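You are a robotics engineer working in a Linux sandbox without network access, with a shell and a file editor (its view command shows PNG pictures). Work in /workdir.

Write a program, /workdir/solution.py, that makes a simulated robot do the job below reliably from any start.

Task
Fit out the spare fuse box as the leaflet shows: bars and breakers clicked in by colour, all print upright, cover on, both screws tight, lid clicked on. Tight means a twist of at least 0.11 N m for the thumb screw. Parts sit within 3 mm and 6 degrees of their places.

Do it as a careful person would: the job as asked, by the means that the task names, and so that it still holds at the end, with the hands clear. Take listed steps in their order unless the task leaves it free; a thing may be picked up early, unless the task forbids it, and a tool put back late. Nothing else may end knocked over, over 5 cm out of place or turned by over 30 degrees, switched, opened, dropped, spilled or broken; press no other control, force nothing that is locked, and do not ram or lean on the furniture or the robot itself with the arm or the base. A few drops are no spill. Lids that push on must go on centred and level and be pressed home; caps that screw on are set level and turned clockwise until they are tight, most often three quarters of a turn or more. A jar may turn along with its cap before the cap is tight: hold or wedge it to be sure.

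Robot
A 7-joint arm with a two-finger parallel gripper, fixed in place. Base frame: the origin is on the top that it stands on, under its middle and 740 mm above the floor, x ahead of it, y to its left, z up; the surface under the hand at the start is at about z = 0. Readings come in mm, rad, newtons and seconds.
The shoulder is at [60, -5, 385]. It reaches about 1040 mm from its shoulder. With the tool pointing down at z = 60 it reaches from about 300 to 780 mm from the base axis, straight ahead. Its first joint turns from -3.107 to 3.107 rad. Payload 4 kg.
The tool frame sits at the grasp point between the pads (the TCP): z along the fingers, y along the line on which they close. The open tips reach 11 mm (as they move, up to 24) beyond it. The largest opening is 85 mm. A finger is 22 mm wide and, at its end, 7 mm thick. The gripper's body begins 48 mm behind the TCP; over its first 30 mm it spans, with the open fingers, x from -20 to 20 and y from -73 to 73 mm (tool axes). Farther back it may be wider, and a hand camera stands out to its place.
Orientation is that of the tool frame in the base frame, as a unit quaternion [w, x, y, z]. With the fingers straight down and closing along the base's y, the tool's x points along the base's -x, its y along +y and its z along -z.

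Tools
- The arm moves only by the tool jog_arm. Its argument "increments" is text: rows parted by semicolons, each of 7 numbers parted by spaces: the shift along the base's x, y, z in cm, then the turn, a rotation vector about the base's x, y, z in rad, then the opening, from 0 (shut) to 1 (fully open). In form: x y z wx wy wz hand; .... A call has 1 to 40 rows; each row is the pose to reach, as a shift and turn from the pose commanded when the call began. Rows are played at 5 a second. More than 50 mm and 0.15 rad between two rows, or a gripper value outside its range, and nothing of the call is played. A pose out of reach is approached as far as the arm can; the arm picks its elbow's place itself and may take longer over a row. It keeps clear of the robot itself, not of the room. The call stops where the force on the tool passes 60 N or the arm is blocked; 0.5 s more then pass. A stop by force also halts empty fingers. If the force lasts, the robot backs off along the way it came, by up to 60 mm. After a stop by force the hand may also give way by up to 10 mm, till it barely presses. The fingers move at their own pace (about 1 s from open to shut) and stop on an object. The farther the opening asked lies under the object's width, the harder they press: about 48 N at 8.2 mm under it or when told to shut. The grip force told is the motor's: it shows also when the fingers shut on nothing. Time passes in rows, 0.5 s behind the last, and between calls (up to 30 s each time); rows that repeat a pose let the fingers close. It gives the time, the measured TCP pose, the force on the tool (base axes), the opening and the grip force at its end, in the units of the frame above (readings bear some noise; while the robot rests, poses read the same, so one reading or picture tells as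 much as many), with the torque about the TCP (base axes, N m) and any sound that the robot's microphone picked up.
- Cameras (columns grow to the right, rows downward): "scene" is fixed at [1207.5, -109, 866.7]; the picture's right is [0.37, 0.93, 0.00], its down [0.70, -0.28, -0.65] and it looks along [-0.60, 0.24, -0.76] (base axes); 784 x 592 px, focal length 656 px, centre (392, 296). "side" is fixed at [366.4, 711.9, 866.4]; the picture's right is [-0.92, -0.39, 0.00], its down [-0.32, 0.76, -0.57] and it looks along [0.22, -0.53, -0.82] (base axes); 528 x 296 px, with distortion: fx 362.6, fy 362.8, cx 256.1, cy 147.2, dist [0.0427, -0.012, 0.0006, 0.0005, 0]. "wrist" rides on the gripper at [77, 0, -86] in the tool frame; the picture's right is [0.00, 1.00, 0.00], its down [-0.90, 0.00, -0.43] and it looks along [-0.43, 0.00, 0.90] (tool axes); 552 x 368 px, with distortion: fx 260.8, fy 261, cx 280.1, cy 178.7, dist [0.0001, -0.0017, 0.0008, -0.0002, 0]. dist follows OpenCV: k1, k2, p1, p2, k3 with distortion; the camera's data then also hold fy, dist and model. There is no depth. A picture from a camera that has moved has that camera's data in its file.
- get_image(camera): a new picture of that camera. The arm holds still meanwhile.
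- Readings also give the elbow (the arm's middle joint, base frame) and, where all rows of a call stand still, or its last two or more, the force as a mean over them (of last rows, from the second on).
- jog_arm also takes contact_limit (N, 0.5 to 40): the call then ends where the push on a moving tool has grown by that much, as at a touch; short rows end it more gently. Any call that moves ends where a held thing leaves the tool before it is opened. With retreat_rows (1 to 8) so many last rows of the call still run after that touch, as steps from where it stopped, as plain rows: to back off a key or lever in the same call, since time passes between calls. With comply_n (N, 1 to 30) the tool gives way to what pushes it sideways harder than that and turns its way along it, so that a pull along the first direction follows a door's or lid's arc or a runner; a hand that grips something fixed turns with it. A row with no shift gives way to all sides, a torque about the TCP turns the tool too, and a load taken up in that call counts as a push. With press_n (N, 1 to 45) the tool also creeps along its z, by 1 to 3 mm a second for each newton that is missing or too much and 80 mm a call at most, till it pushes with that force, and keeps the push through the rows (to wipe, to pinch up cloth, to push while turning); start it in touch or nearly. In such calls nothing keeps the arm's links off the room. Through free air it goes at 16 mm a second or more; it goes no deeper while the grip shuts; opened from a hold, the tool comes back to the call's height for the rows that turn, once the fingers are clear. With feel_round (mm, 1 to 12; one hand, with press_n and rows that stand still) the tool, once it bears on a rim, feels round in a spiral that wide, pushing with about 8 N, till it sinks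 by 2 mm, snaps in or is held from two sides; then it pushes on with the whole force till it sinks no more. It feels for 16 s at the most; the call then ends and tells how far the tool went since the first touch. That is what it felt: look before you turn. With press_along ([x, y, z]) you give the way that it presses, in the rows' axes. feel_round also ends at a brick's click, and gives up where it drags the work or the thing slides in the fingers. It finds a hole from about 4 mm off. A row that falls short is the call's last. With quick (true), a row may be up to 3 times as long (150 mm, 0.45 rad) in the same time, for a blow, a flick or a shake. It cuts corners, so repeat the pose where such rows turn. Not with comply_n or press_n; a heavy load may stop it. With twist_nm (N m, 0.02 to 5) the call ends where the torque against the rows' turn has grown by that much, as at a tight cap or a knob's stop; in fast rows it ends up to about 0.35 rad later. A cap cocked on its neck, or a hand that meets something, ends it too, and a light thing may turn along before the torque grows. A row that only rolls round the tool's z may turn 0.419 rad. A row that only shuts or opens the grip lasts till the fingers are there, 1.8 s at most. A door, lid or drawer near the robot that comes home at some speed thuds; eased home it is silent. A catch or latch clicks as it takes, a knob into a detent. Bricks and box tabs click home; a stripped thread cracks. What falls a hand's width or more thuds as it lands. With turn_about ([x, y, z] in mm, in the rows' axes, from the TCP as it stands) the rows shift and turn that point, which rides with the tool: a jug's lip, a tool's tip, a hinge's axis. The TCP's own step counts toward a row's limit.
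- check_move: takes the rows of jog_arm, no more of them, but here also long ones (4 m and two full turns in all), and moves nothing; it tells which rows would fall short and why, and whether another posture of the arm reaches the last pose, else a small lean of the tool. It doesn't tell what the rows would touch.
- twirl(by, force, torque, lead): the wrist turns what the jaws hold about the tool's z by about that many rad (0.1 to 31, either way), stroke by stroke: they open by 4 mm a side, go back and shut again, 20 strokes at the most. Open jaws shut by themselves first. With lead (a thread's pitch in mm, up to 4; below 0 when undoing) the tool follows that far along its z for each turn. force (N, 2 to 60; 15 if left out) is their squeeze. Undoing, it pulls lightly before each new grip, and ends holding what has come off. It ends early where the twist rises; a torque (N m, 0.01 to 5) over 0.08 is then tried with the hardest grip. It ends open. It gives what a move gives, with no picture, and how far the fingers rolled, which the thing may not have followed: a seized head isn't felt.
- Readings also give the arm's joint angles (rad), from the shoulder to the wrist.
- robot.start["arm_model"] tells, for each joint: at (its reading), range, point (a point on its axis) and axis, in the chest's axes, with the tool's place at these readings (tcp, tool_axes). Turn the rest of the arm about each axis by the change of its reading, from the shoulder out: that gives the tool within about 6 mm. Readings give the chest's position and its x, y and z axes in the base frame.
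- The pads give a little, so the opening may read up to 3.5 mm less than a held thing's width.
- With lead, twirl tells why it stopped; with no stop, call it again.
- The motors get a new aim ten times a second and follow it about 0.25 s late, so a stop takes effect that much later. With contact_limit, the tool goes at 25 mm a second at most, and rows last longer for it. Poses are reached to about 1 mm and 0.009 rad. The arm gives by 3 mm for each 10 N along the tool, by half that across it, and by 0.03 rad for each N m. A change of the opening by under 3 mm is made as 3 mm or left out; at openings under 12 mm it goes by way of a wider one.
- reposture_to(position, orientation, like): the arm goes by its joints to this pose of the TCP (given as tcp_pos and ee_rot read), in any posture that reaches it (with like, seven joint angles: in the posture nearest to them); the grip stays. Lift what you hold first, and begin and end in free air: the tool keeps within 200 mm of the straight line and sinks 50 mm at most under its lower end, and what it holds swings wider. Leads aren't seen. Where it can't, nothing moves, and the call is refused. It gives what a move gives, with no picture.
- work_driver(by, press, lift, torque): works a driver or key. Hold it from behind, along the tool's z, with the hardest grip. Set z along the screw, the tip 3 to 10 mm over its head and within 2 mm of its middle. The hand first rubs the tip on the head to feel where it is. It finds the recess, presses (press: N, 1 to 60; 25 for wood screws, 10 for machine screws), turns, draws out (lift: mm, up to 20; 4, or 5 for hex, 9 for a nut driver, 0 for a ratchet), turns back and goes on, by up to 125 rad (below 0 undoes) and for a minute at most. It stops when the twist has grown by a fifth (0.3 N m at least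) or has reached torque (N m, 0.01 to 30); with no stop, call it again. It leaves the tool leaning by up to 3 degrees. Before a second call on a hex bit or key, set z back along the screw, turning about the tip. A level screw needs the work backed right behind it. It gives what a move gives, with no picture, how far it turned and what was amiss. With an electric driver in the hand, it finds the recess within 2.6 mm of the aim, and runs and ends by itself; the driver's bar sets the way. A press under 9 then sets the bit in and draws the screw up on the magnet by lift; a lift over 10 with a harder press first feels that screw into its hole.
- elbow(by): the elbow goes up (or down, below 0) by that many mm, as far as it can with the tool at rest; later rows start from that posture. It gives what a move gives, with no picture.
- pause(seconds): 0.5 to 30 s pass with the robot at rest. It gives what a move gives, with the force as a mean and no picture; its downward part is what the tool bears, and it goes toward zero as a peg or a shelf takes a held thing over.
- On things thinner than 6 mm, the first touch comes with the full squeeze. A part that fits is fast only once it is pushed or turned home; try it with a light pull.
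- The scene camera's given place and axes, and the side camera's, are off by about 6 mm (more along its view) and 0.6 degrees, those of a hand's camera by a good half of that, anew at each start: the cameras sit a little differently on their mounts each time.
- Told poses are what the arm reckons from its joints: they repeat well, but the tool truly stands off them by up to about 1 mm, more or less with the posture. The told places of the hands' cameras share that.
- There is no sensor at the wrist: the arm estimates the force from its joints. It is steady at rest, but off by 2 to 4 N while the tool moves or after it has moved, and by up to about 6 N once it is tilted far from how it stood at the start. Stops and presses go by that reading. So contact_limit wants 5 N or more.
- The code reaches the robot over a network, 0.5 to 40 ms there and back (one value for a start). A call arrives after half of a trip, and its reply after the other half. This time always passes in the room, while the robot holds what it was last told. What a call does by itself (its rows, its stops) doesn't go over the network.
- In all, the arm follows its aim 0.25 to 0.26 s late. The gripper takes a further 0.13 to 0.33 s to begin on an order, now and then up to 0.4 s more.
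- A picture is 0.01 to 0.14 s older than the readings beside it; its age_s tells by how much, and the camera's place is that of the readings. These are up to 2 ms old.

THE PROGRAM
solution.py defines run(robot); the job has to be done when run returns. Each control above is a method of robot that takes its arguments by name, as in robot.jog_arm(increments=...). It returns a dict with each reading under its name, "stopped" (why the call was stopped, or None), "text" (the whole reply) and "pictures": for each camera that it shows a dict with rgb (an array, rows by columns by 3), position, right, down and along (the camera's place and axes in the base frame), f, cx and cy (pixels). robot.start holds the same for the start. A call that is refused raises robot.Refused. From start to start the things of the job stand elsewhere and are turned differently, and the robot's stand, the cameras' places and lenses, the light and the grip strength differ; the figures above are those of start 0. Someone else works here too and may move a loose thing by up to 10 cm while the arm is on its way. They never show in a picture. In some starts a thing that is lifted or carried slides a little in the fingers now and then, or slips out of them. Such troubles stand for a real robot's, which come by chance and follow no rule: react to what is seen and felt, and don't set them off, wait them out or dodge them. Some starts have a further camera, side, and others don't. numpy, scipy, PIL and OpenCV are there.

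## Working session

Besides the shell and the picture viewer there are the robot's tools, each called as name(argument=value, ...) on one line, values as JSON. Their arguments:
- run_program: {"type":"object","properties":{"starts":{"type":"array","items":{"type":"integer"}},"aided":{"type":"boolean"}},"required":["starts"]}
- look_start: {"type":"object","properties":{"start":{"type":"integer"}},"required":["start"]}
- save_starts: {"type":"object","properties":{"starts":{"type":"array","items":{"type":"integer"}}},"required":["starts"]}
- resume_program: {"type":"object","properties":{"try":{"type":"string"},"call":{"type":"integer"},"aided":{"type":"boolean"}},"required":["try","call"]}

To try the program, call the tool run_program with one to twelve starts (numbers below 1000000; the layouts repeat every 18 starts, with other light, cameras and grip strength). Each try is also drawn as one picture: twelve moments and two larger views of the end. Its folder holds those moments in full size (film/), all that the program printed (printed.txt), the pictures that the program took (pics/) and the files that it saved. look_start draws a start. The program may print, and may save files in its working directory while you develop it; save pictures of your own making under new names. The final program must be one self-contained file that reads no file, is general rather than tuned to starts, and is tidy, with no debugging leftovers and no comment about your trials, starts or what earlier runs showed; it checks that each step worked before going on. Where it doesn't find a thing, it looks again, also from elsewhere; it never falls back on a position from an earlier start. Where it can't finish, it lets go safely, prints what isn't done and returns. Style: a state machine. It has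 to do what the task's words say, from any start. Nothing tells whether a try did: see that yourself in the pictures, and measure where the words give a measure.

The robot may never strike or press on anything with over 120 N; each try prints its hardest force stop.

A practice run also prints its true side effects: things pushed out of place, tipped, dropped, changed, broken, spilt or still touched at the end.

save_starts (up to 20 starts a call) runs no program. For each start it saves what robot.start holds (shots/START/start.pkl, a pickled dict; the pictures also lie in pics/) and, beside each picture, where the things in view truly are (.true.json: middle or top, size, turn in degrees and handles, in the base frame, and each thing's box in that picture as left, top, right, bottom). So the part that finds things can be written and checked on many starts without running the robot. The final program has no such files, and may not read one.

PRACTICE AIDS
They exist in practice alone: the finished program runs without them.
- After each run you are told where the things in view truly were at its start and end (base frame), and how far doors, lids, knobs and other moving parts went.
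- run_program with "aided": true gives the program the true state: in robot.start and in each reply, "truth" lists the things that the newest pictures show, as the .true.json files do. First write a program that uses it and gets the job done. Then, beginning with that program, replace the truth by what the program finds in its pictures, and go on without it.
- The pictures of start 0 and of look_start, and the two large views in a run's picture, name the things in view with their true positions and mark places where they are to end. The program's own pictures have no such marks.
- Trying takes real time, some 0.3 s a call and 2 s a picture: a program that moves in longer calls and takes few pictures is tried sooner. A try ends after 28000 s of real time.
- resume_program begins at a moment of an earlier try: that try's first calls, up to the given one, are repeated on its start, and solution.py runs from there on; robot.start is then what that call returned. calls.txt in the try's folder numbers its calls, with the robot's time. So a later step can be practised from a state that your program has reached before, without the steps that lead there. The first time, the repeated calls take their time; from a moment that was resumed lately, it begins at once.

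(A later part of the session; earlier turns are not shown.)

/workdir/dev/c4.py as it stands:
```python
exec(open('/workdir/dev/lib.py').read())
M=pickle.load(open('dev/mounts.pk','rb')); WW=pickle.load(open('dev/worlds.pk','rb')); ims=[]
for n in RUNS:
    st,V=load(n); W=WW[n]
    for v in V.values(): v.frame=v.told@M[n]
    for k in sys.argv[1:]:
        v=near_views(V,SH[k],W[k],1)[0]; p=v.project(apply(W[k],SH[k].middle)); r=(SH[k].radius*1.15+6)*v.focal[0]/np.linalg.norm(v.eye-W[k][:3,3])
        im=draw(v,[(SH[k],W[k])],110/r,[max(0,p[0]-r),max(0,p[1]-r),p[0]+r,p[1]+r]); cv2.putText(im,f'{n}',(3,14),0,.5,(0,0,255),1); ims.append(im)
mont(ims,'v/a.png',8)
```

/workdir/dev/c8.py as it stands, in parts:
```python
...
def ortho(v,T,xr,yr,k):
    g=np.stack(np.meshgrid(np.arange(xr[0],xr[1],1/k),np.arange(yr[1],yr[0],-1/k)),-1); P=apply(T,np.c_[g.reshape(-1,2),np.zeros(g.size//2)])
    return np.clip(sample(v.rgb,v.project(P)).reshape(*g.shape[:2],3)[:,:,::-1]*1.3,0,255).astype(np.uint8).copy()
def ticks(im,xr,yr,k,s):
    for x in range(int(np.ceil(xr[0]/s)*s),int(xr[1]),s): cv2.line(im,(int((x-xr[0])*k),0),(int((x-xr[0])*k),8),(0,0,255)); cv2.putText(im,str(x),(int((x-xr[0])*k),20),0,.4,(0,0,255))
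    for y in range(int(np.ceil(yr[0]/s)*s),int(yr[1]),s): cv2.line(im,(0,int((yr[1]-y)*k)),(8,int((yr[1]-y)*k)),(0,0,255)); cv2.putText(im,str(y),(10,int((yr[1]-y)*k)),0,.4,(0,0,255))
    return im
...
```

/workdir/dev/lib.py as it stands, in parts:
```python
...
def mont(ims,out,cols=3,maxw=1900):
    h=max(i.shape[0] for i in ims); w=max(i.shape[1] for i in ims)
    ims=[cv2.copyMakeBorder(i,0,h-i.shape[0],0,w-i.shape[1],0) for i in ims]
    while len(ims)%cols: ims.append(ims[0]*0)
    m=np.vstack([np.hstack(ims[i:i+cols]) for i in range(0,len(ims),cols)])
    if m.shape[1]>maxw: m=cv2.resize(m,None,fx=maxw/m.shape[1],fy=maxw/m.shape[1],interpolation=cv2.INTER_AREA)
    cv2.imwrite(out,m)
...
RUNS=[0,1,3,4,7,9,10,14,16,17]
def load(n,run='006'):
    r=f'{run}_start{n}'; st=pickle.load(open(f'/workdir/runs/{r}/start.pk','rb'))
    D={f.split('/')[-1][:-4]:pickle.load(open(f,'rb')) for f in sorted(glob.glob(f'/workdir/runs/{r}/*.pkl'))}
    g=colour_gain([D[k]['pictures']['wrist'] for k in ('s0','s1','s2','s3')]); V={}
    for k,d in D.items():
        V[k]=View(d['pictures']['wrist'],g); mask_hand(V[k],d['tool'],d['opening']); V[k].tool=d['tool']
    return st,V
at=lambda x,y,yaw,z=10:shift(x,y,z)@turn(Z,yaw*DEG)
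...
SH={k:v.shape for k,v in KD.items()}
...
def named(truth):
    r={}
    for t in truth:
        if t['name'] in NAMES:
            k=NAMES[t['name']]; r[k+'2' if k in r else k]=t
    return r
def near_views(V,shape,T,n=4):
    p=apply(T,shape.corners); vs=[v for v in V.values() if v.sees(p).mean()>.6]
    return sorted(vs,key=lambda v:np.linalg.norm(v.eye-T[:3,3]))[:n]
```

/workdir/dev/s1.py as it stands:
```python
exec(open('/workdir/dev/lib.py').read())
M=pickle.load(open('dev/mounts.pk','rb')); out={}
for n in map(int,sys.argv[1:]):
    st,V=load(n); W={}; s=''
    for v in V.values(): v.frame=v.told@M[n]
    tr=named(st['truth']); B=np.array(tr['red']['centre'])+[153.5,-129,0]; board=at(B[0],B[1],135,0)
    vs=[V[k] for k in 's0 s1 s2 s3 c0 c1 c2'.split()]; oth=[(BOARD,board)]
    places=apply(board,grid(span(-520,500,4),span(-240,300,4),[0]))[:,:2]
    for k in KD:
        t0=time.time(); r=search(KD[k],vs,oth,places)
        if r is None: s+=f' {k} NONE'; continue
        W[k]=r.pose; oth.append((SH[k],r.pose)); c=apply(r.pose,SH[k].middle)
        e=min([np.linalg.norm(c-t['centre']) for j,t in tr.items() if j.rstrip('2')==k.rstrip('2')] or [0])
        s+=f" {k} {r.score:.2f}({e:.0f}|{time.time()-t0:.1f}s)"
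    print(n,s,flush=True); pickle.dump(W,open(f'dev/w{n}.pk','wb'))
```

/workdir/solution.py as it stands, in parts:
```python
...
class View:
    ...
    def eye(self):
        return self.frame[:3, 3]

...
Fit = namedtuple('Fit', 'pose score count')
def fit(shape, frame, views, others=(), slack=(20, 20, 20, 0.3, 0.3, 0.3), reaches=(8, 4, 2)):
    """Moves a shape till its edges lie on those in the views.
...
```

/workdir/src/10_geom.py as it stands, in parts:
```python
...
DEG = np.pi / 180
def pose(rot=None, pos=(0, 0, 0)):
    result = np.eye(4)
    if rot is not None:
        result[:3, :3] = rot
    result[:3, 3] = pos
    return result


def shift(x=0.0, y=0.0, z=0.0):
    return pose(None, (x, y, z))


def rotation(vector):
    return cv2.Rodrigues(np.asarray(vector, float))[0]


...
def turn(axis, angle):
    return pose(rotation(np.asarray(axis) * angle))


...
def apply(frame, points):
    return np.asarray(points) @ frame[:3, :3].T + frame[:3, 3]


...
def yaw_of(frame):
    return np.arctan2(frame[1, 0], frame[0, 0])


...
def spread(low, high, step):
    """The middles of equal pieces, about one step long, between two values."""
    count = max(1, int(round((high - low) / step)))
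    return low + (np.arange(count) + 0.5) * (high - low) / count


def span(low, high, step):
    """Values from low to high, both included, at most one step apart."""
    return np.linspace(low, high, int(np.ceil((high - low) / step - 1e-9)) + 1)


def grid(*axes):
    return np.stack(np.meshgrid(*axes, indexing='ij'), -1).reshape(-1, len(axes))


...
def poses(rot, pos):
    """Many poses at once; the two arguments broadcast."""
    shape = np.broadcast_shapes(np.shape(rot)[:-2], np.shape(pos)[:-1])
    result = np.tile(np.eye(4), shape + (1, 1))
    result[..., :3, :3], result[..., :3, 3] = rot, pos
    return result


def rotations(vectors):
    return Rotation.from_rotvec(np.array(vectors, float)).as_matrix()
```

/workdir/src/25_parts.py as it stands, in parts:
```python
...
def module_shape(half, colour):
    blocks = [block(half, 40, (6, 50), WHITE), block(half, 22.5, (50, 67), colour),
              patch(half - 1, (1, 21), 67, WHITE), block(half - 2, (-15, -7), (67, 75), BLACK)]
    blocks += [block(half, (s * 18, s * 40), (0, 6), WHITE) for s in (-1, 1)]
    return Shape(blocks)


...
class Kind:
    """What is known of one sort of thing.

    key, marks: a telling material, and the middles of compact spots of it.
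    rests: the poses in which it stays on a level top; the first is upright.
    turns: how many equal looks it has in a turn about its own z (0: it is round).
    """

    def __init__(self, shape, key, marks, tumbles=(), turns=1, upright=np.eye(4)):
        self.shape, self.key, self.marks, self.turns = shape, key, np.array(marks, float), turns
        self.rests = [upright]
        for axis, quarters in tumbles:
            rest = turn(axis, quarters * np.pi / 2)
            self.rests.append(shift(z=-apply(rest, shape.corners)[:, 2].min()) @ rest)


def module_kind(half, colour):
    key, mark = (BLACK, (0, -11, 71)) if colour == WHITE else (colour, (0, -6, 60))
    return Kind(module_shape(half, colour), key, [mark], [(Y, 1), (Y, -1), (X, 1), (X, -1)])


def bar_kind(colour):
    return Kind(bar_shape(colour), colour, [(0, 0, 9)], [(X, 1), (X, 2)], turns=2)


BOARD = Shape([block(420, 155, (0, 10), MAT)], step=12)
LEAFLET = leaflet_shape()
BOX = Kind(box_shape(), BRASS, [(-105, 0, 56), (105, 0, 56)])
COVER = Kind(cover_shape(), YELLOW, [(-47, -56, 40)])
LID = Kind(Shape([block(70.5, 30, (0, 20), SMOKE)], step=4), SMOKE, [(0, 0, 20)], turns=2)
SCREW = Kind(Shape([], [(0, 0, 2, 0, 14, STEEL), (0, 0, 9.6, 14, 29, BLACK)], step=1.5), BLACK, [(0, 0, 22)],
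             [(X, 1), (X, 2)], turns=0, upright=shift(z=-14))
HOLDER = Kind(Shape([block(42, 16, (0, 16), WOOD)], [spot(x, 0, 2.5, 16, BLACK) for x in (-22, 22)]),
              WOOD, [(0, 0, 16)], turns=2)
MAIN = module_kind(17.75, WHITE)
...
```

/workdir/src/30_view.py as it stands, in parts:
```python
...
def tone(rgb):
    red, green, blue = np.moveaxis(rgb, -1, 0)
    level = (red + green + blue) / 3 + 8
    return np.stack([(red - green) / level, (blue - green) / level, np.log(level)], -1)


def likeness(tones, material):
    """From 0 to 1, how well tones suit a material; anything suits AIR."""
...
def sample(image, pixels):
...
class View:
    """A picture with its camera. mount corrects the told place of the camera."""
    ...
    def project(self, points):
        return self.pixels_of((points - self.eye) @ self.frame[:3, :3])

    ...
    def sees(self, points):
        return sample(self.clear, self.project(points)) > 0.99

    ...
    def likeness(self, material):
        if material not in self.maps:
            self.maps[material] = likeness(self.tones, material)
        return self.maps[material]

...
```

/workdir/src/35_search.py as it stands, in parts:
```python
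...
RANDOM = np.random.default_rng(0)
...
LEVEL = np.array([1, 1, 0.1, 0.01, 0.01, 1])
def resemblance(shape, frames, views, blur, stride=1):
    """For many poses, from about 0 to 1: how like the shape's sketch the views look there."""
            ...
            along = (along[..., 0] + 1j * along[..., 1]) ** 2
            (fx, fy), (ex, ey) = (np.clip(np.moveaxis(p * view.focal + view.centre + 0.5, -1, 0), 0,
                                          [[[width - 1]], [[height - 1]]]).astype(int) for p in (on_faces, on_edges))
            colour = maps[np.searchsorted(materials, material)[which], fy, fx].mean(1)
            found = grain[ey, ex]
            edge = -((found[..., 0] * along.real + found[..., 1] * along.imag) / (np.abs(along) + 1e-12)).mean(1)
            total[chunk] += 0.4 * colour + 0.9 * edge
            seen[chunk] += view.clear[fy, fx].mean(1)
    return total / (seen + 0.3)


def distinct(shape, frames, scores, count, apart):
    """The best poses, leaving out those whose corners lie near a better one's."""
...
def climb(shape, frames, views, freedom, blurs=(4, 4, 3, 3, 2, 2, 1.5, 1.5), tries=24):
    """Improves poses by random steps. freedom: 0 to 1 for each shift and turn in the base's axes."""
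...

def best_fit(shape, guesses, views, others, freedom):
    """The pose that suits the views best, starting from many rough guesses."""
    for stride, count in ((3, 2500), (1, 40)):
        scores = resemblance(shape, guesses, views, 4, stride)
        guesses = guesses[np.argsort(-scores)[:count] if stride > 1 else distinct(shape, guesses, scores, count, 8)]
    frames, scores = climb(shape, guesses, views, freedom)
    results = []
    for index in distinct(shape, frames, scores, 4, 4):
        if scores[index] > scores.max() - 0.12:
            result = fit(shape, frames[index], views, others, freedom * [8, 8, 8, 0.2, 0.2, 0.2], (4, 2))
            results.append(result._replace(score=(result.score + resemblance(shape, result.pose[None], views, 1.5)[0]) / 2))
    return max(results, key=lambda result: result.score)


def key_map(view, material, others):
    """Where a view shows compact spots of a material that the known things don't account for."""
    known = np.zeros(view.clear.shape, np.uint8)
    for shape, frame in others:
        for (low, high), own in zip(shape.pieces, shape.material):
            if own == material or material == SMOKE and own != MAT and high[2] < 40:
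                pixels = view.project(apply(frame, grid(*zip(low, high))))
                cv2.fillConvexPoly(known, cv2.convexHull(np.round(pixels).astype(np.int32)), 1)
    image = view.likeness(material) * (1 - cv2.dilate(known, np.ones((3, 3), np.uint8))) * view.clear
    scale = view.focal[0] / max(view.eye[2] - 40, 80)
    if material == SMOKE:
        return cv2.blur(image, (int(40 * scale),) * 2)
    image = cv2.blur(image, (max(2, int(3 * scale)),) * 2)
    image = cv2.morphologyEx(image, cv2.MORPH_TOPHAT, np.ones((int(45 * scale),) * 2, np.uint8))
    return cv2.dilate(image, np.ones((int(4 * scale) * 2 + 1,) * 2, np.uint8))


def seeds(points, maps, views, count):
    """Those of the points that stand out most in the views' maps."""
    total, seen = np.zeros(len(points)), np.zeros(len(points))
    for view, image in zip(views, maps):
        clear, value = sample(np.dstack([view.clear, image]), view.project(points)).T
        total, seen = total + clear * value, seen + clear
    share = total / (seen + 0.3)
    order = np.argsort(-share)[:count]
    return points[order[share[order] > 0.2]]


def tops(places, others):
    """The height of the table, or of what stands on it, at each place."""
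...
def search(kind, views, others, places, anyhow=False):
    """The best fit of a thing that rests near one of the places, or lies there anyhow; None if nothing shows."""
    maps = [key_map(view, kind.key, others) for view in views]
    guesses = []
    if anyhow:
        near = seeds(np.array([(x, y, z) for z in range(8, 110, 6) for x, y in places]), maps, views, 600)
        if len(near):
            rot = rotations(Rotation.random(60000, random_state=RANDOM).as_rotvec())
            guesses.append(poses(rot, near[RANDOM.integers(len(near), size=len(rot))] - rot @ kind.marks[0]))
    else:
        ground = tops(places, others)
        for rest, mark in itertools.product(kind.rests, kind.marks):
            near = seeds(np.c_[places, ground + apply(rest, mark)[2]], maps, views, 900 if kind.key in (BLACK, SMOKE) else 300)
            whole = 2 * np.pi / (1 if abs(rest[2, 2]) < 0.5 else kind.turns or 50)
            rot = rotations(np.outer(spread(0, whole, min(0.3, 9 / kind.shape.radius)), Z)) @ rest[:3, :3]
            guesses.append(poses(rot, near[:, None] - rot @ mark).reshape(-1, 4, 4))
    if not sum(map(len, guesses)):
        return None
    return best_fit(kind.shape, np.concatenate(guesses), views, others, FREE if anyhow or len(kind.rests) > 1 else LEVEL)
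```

```bash
cd /workdir && cat >> src/35_search.py <<'E'


def find_board(pictures):
    """The rough pose of the teal board, with its y towards the robot, or None."""
    step, xs, ys = 10.0, np.arange(-200, 1400, 10.0), np.arange(-1000, 1000, 10.0)
    points = grid(xs, ys, [10])
    votes, seen = np.zeros(len(points)), np.zeros(len(points))
    for picture in pictures:
        view = View(picture, np.ones(3))
        inside = view.sees(points)
        if inside.sum() > 500:
            tones = tone(sample(cv2.blur(view.rgb, (3, 3)), view.project(points)))
            table = np.median(tones[inside & (tones[:, 2] >= np.percentile(tones[inside, 2], 85))], 0)
            a, b, level = (tones - table).T
            votes += inside * ((a < -0.11) & (a > -0.4) & (np.abs(b - 0.04) < 0.12) & (level < -0.2) & (level > -1.7))
            seen += inside
    image = (votes / np.maximum(seen, 1)).reshape(len(xs), len(ys)).astype(np.float32)
    offsets = grid(*[np.arange(-52, 53) * step] * 2, [0])
    best = (0.2, None)
    for yaw in spread(0, np.pi, 1.5 * DEG):
        beyond = (np.abs(offsets @ rotation(Z * yaw)) - BOARD.bounds[1])[:, :2].max(1).reshape(105, 105)
        inner, rim = (beyond < 0) * (1.0 + 2 * (beyond > -30)), (beyond >= 0) & (beyond < 40)
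        scores = cv2.filter2D(image, -1, inner / inner.sum() - rim / rim.sum(), borderType=cv2.BORDER_CONSTANT)
        if scores.max() > best[0]:
            best = (scores.max(), shift(*points[scores.argmax(), :2]) @ turn(Z, yaw))
    board = best[1]
    return board if board is None or board[:2, 1] @ board[:2, 3] < 0 else board @ turn(Z, np.pi)


def find_leaflet(views, board):
    """The fit of the leaflet's panel, which faces the board from the robot's side."""
    x, y, yaw = grid(span(-250, 250, 10), span(140, 300, 10), span(-0.4, 0.4, 0.04)).T
    guesses = board @ poses(rotations(np.outer(yaw, Z)), np.c_[x, y, 0 * x + 4]) @ turn(X, 60 * DEG)
    scores = resemblance(LEAFLET, guesses, views, 7)
    frames, scores = climb(LEAFLET, guesses[distinct(LEAFLET, guesses, scores, 20, 20)], views, LEVEL, (7, 7, 5, 5, 4, 3, 3, 2))
    return Fit(frames[scores.argmax()], scores.max(), 0)
E
cat > dev/s2.py <<'E'
exec(open('/workdir/dev/lib.py').read())
for f in sorted(glob.glob('shots/*/start.pkl')):
    st=pickle.load(open(f,'rb')); tr=json.load(open(glob.glob(f[:-9]+'pics/*scene.true.json')[0])); tr=tr if isinstance(tr,list) else tr.get('things',tr)
    c=[t for t in tr if t['name']=='ten amp breaker']
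    t0=time.time(); b=find_board([st['pictures']['scene']]); b2=find_board([p for k,p in st['pictures'].items()])
    B=np.array(c[0]['centre'][:2])+[153.5,-129] if c else 0
    print(f,*[None if x is None else (x[:2,3]-B,round(yaw_of(x)/DEG)) for x in (b,b2)],round(time.time()-t0,1))
M=pickle.load(open('dev/mounts.pk','rb'))
for n in RUNS:
    st,V=load(n)
    for v in V.values(): v.frame=v.told@M[n]
    b=find_board([st['pictures']['scene']]); vs=[V[k] for k in 's0 s1 s2 s3'.split()]
    r=fit(BOARD,b,vs,(),(20,20,.5,.002,.002,.05),(16,8,4,2)); tr=named(st['truth']); B=np.array(tr['red']['centre'])[:2]+[153.5,-129]
    t0=time.time(); l=find_leaflet([V['leaf']],r.pose); t=[t for t in st['truth'] if 'leaflet' in t['name']]
    c=l.pose@turn(X,-60*DEG)@shift(0,96,0)
    print(n,r.pose[:2,3]-B,round(yaw_of(r.pose)/DEG,1),round(r.score,2),'leaf',round(l.score,2),c[:2,3],round(yaw_of(c)/DEG,1),(t[0]['centre'],t[0]['yaw']) if t else '',round(time.time()-t0,1))
    pickle.dump((r.pose,l.pose),open(f'dev/b{n}.pk','wb'))
E
python3 dev/s2.py
```

```text
shots/0/start.pkl (array([-9.5,  3. ]), 136) (array([0.5, 3. ]), 134) 0.6
shots/1/start.pkl (array([-6.5,  0. ]), 136) (array([3.5, 0. ]), 136) 0.6
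shots/10/start.pkl (array([-4.5,  9. ]), 136) (array([-4.5,  9. ]), 136) 0.6
shots/11/start.pkl (array([  0.5, -16. ]), 136) (array([ 0.5, -6. ]), 136) 0.6
shots/12/start.pkl (array([0.5, 4. ]), 136) (array([0.5, 4. ]), 136) 0.6
shots/13/start.pkl (array([15.5, -2. ]), 136) (array([ 5.5, -2. ]), 134) 0.6
shots/14/start.pkl (array([ 0.5, 14. ]), 136) (array([0.5, 4. ]), 134) 0.6
shots/15/start.pkl (array([ 10.5, -27. ]), 137) (array([  0.5, -17. ]), 136) 0.6
shots/16/start.pkl (array([ 0.5, 14. ]), 136) (array([0.5, 4. ]), 136) 0.6
shots/17/start.pkl (array([  5.5, -20. ]), 136) (array([5.5, 0. ]), 136) 0.6
shots/3/start.pkl (array([-4.5, 10. ]), 134) (array([5.5, 0. ]), 136) 0.6
shots/4/start.pkl (array([ 0.5, -6. ]), 134) (array([ 0.5, -6. ]), 134) 0.6
shots/5/start.pkl (array([ 0.5, 14. ]), 136) (array([0.5, 4. ]), 136) 0.6
shots/6/start.pkl (array([-9.5, -6. ]), 136) (array([ 0.5, -6. ]), 136) 0.6
shots/7/start.pkl (array([0.5, 4. ]), 136) (array([0.5, 4. ]), 136) 0.6
shots/8/start.pkl (array([-9.5, -6. ]), 136) (array([-9.5, -6. ]), 136) 0.6
shots/9/start.pkl (array([10.5,  2. ]), 136) (array([0.5, 2. ]), 136) 0.6
0 [ 0.13 -0.26] 135.0 0.45 leaf 0.63 [358.35 -78.27] 134.6 ([352.0, -85.0, 133.0], 132.0) 0.3
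1 [-0.63 -0.74] 135.5 0.47 leaf 0.75 [ 390.4 -133.9] 141.0 ([390.0, -135.0, 133.0], 141.0) 0.2
3 [ 3.24 -2.67] 134.7 0.4 leaf 0.61 [ 441.26 -311.51] 133.1 ([437.0, -311.0, 133.0], 134.0) 0.2
4 [-0.34  0.3 ] 134.8 0.42 leaf 0.67 [ 348.92 -230.05] 130.8  0.2
7 [-0.74 -0.37] 135.0 0.48 leaf 0.68 [ 348.37 -168.84] 135.6 ([347.0, -169.0, 133.0], 137.0) 0.2
9 [1.16 0.34] 135.2 0.56 leaf 0.66 [ 478.15 -199.01] 139.2  0.2
10 [ 1.4  -0.47] 135.1 0.57 leaf 0.71 [ 467.52 -244.57] 140.3 ([465.0, -246.0, 133.0], 140.0) 0.2
14 [ 0.24 -0.48] 135.0 0.51 leaf 0.68 [ 385.57 -184.31] 134.4 ([383.0, -183.0, 133.0], 134.0) 0.2
16 [-0.51 -0.49] 135.1 0.47 leaf 0.71 [ 373.85 -139.75] 132.4 ([371.0, -142.0, 133.0], 132.0) 0.2
17 [1.55 0.15] 134.9 0.41 leaf 0.62 [ 414.   -275.12] 132.4 ([411.0, -278.0, 133.0], 132.0) 0.2
```

```bash
cd /workdir && python3 - <<'E'
s=open('src/35_search.py').read()
s=s.replace("if own == material or material == SMOKE and own != MAT and high[2] < 40:","if own in (material, PAPER) or material == SMOKE and own != MAT and high[2] < 40:")
open('src/35_search.py','w').write(s)
s=open('dev/s1.py').read()
s=s.replace("board=at(B[0],B[1],135,0)","board,leaf=pickle.load(open(f'dev/b{n}.pk','rb'))").replace("oth=[(BOARD,board)]","oth=[(BOARD,board),(LEAFLET,leaf)]")
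open('dev/s1.py','w').write(s)
s=open('dev/c4.py').read()
s=s.replace("W=WW[n]","W=pickle.load(open(f'dev/w{n}.pk','rb'))").replace("v=near_views(V,SH[k],W[k],1)[0]","v=(near_views({j:x for j,x in V.items() if j[0]!='n'},SH[k],W[k],1) or [V['s0']])[0]")
open('dev/c4.py','w').write(s)
E
export OMP_NUM_THREADS=1 OPENBLAS_NUM_THREADS=1; (python3 dev/s1.py 0 1 3 4 7 & python3 dev/s1.py 9 10 14 16 17; wait) | cut -d' ' -f1,17-; python3 dev/c4.py main screw2 gbar lid
```

```text
9 bbar 0.85(2|1.1s) gbar 0.84(1|1.1s) main 0.80(1|3.3s) holder 0.65(0|0.6s) screw 0.82(3|1.0s) screw2 0.62(1|0.9s) lid 0.60(3|0.6s)
0 bbar 0.83(2|1.1s) gbar 0.77(2|1.0s) main 0.81(2|3.7s) holder 0.63(0|0.6s) screw 0.66(2|1.0s) screw2 0.58(1|0.9s) lid 0.52(218|0.8s)
10 bbar 0.83(2|0.9s) gbar 0.58(3|0.8s) main 0.46(699|2.6s) holder 0.62(0|0.6s) screw 0.69(1|0.8s) screw2 0.66(182|0.8s) lid 0.59(2|0.8s)
1 bbar 0.75(1|0.8s) gbar 0.75(2|0.9s) main 0.56(3|2.7s) holder 0.63(0|0.6s) screw 0.74(2|0.8s) screw2 0.58(2|0.8s) lid 0.38(3|0.8s)
14 bbar 0.62(1|0.7s) gbar 0.75(0|0.8s) main 0.77(1|2.9s) holder 0.63(0|0.6s) screw 0.76(2|0.8s) screw2 0.57(2|0.8s) lid 0.59(1|0.9s)
3 bbar 0.77(3|0.8s) gbar 0.78(3|0.9s) main 0.35(612|2.4s) holder 0.65(0|0.5s) screw 0.64(2|0.7s) screw2 0.53(13|0.7s) lid 0.54(156|0.9s)
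16 bbar 0.59(1|0.7s) gbar 0.76(1|0.7s) main 0.69(2|2.1s) holder 0.57(0|0.5s) screw 0.65(1|0.7s) screw2 0.63(204|0.7s) lid 0.42(2|0.6s)
4 bbar 0.63(3|0.8s) gbar 0.83(1|0.8s) main 0.81(2|2.7s) holder 0.65(0|0.4s) screw 0.72(1|0.7s) screw2 0.67(187|0.7s) lid 0.55(1|0.7s)
17 bbar 0.80(1|0.7s) gbar 0.70(2|0.6s) main 0.76(1|2.6s) holder 0.69(0|0.5s) screw 0.61(2|0.8s) screw2 0.62(1|0.8s) lid 0.59(2|0.7s)
7 bbar 0.76(1|0.7s) gbar 0.65(1|0.6s) main 0.52(7|2.3s) holder 0.55(0|0.5s) screw 0.70(624|0.7s) screw2 0.74(3|0.7s) lid 0.40(2|0.7s)
```

View /workdir/v/a.png

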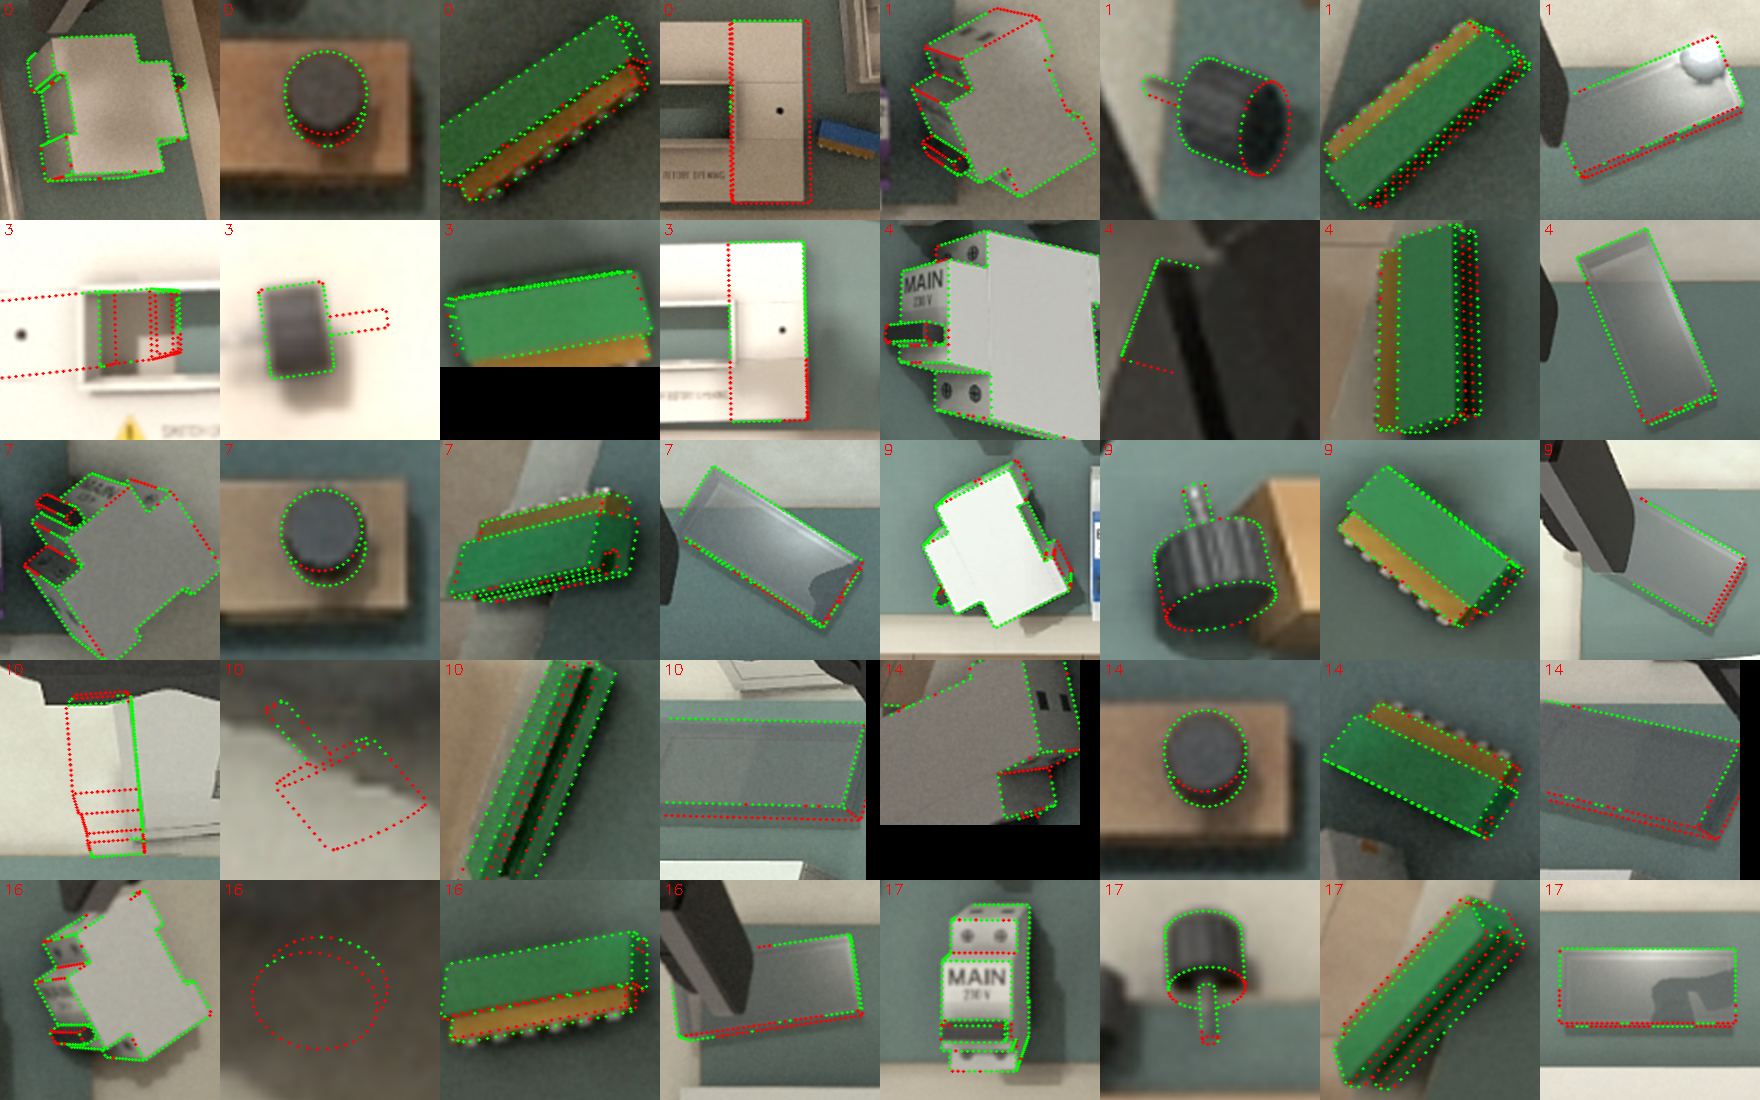

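```bash
cd /workdir && python3 - <<'E'
s=open('src/25_parts.py').read()
s=s.replace('''    key, marks: a telling material, and the middles of compact spots of it.''','''    marks: (material, point) of the spots by which it is told at first sight.''')
s=s.replace('''def __init__(self, shape, key, marks, tumbles=(), turns=1, upright=np.eye(4)):
        self.shape, self.key, self.marks, self.turns = shape, key, np.array(marks, float), turns''','''def __init__(self, shape, marks, tumbles=(), turns=1, upright=np.eye(4)):
        self.shape, self.marks, self.turns = shape, marks, turns''')
s=s.replace('''    key, mark = (BLACK, (0, -11, 71)) if colour == WHITE else (colour, (0, -6, 60))
    return Kind(module_shape(half, colour), key, [mark],''','''    marks = [(BLACK, (0, -11, 71)), (WHITE, (0, 0, 35))] if colour == WHITE else [(colour, (0, -6, 60))]
    return Kind(module_shape(half, colour), marks,''')
s=s.replace("colour, [(0, 0, 9)],","[(colour, (0, 0, 9))],").replace("BRASS, [(-105, 0, 56), (105, 0, 56)])","[(BRASS, (x, 0, 56)) for x in (-105, 105)])")
s=s.replace("YELLOW, [(-47, -56, 40)])","[(YELLOW, (-47, -56, 40)), (BLACK, (-105, 0, 40))])").replace("SMOKE, [(0, 0, 20)],","[(SMOKE, (0, 0, 20))],").replace("BLACK, [(0, 0, 22)],","[(BLACK, (0, 0, 22))],").replace("WOOD, [(0, 0, 16)],","[(WOOD, (0, 0, 16))],")
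open('src/25_parts.py','w').write(s)
s=open('src/35_search.py').read()
a=s.index('def key_map'); b=s.index('def seeds')
s=s[:a]+'''def key_map(view, material, others):
    """Where a view shows a material that the known things don't account for: pale ones broadly, others in spots."""
    pale = material in (WHITE, SMOKE)
    known = np.zeros(view.clear.shape, np.uint8)
    for shape, frame in others:
        for (low, high), own in zip(shape.pieces, shape.material):
            if own in (material, PAPER) or pale and own != MAT:
                pixels = view.project(apply(frame, grid(*zip(low, high))))
                cv2.fillConvexPoly(known, cv2.convexHull(np.round(pixels).astype(np.int32)), 1)
    image = view.likeness(material) * (1 - cv2.dilate(known, np.ones((3, 3), np.uint8))) * view.clear
    scale = view.focal[0] / max(view.eye[2] - 40, 80)
    if pale:
        return cv2.blur(image * (1 - 0.6 * view.likeness(TABLE)), (int(40 * scale),) * 2)
    image = cv2.blur(image, (max(2, int(3 * scale)),) * 2)
    image = cv2.morphologyEx(image, cv2.MORPH_TOPHAT, np.ones((int(45 * scale),) * 2, np.uint8))
    return cv2.dilate(image, np.ones((int(4 * scale) * 2 + 1,) * 2, np.uint8))


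'''+s[b:]
a=s.index('    maps = [key_map'); b=s.index('    if not sum(map')
s=s[:a]+'''    guesses, ground = [], tops(places, others)
    for material, mark in kind.marks:
        maps = [key_map(view, material, others) for view in views]
        if anyhow:
            near = seeds(np.array([(x, y, z) for z in range(8, 110, 6) for x, y in places]), maps, views, 600)
            if len(near):
                rot = Rotation.random(50000, random_state=RANDOM).as_matrix()
                guesses.append(poses(rot, near[RANDOM.integers(len(near), size=len(rot))] - rot @ mark))
            continue
        for rest in kind.rests:
            points = np.c_[places, ground + apply(rest, mark)[2]][ground < 30]
            near = seeds(points, maps, views, 600 if material in (BLACK, WHITE, SMOKE) else 250)
            whole = 2 * np.pi / (1 if abs(rest[2, 2]) < 0.5 else kind.turns or 50)
            rot = rotations(np.outer(spread(0, whole, min(0.3, 9 / kind.shape.radius)), Z)) @ rest[:3, :3]
            guesses.append(poses(rot, near[:, None] - rot @ mark).reshape(-1, 4, 4))
'''+s[b:]
s=s.replace("return total / (seen + 0.3)\n\n\ndef distinct","return total / (seen + 0.5)\n\n\ndef distinct")
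s=s.replace('''            results.append(result._replace(score=(result.score + resemblance(shape, result.pose[None], views, 1.5)[0]) / 2))
''','''            results.append(rated(shape, result, views))
''')
s=s.replace('''def best_fit(''','''def rated(shape, result, views):
    """A fit with its score made up of the edges that were met and the overall resemblance."""
    edges = result.score * result.count / (result.count + 25)
    return result._replace(score=(edges + resemblance(shape, result.pose[None], views, 1.5)[0]) / 2)


def best_fit(''')
open('src/35_search.py','w').write(s)
E
export OMP_NUM_THREADS=1 OPENBLAS_NUM_THREADS=1; (python3 dev/s1.py 0 1 3 4 7 & python3 dev/s1.py 9 10 14 16 17; wait) | cut -d' ' -f1,5,6,17-
```

```text
9 cover 0.73(2|2.4s) bbar 0.83(2|1.0s) gbar 0.82(1|1.0s) main 0.77(1|3.6s) holder 0.62(0|0.5s) screw 0.72(3|0.9s) screw2 0.58(1|0.8s) lid 0.57(2|0.5s)
0 cover 0.78(2|2.3s) bbar 0.80(2|0.9s) gbar 0.74(2|0.9s) main 0.79(2|3.9s) holder 0.60(0|0.5s) screw 0.63(2|0.9s) screw2 0.50(1|0.8s) lid 0.47(2|0.6s)
10 cover 0.74(2|1.6s) bbar 0.81(2|0.8s) gbar 0.54(3|0.7s) main 0.71(1|2.7s) holder 0.60(0|0.6s) screw 0.63(1|0.8s) screw2 0.57(1|0.8s) lid 0.57(2|0.7s)
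1 cover 0.71(2|1.7s) bbar 0.73(1|0.7s) gbar 0.73(2|0.8s) main 0.52(3|3.1s) holder 0.60(0|0.5s) screw 0.61(2|0.8s) screw2 0.54(2|0.8s) lid 0.35(3|0.7s)
3 cover 0.61(3|1.7s) bbar 0.74(3|0.7s) gbar 0.76(3|0.8s) main 0.73(2|3.1s) holder 0.62(0|0.4s) screw 0.62(2|0.6s) screw2 0.48(13|0.6s) lid 0.52(3|0.7s)
14 cover 0.76(1|1.8s) bbar 0.60(1|0.7s) gbar 0.73(0|0.8s) main 0.74(1|3.8s) holder 0.60(0|0.6s) screw 0.69(2|0.8s) screw2 0.62(2|0.7s) lid 0.57(1|0.8s)
4 cover 0.76(2|1.6s) bbar 0.61(3|0.8s) gbar 0.80(1|0.8s) main 0.79(2|2.9s) holder 0.61(0|0.4s) screw 0.65(1|0.6s) screw2 0.58(1|0.6s) lid 0.50(1|0.7s)
16 cover 0.69(1|1.6s) bbar 0.57(1|0.8s) gbar 0.74(1|0.8s) main 0.64(2|2.4s) holder 0.54(0|0.5s) screw 0.59(0|0.7s) screw2 0.58(1|0.7s) lid 0.38(3|0.5s)
7 cover 0.68(1|1.7s) bbar 0.74(1|0.7s) gbar 0.63(1|0.7s) main 0.48(8|2.7s) holder 0.52(0|0.5s) screw 0.62(3|0.6s) screw2 0.55(1|0.7s) lid 0.39(2|0.7s)
17 cover 0.73(1|1.7s) bbar 0.78(1|0.7s) gbar 0.68(2|0.7s) main 0.72(1|3.1s) holder 0.66(0|0.5s) screw 0.59(2|0.7s) screw2 0.57(1|0.7s) lid 0.57(2|0.7s)
```

```bash
cd /workdir
python3 - <<'E'
exec(open('/workdir/dev/lib.py').read())
exec(open('/workdir/dev/c8.py').read().split("if __name__")[0].split("\n",1)[1])
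ims=[]
for n in (0,4,10,16):
    st,V=load(n)
    v=View(st['pictures']['scene'],np.ones(3)); xr=(-350,450); yr=(-400,400)
    if n in (4,16):
        v=V['n0a']; v.frame=v.told@M[n]
    ims.append(ticks(ortho(v,np.eye(4),xr,yr,1.1),xr,yr,1.1,50))
mont(ims,'/workdir/v/a.png',2)
E
```

```text
(no output)
```

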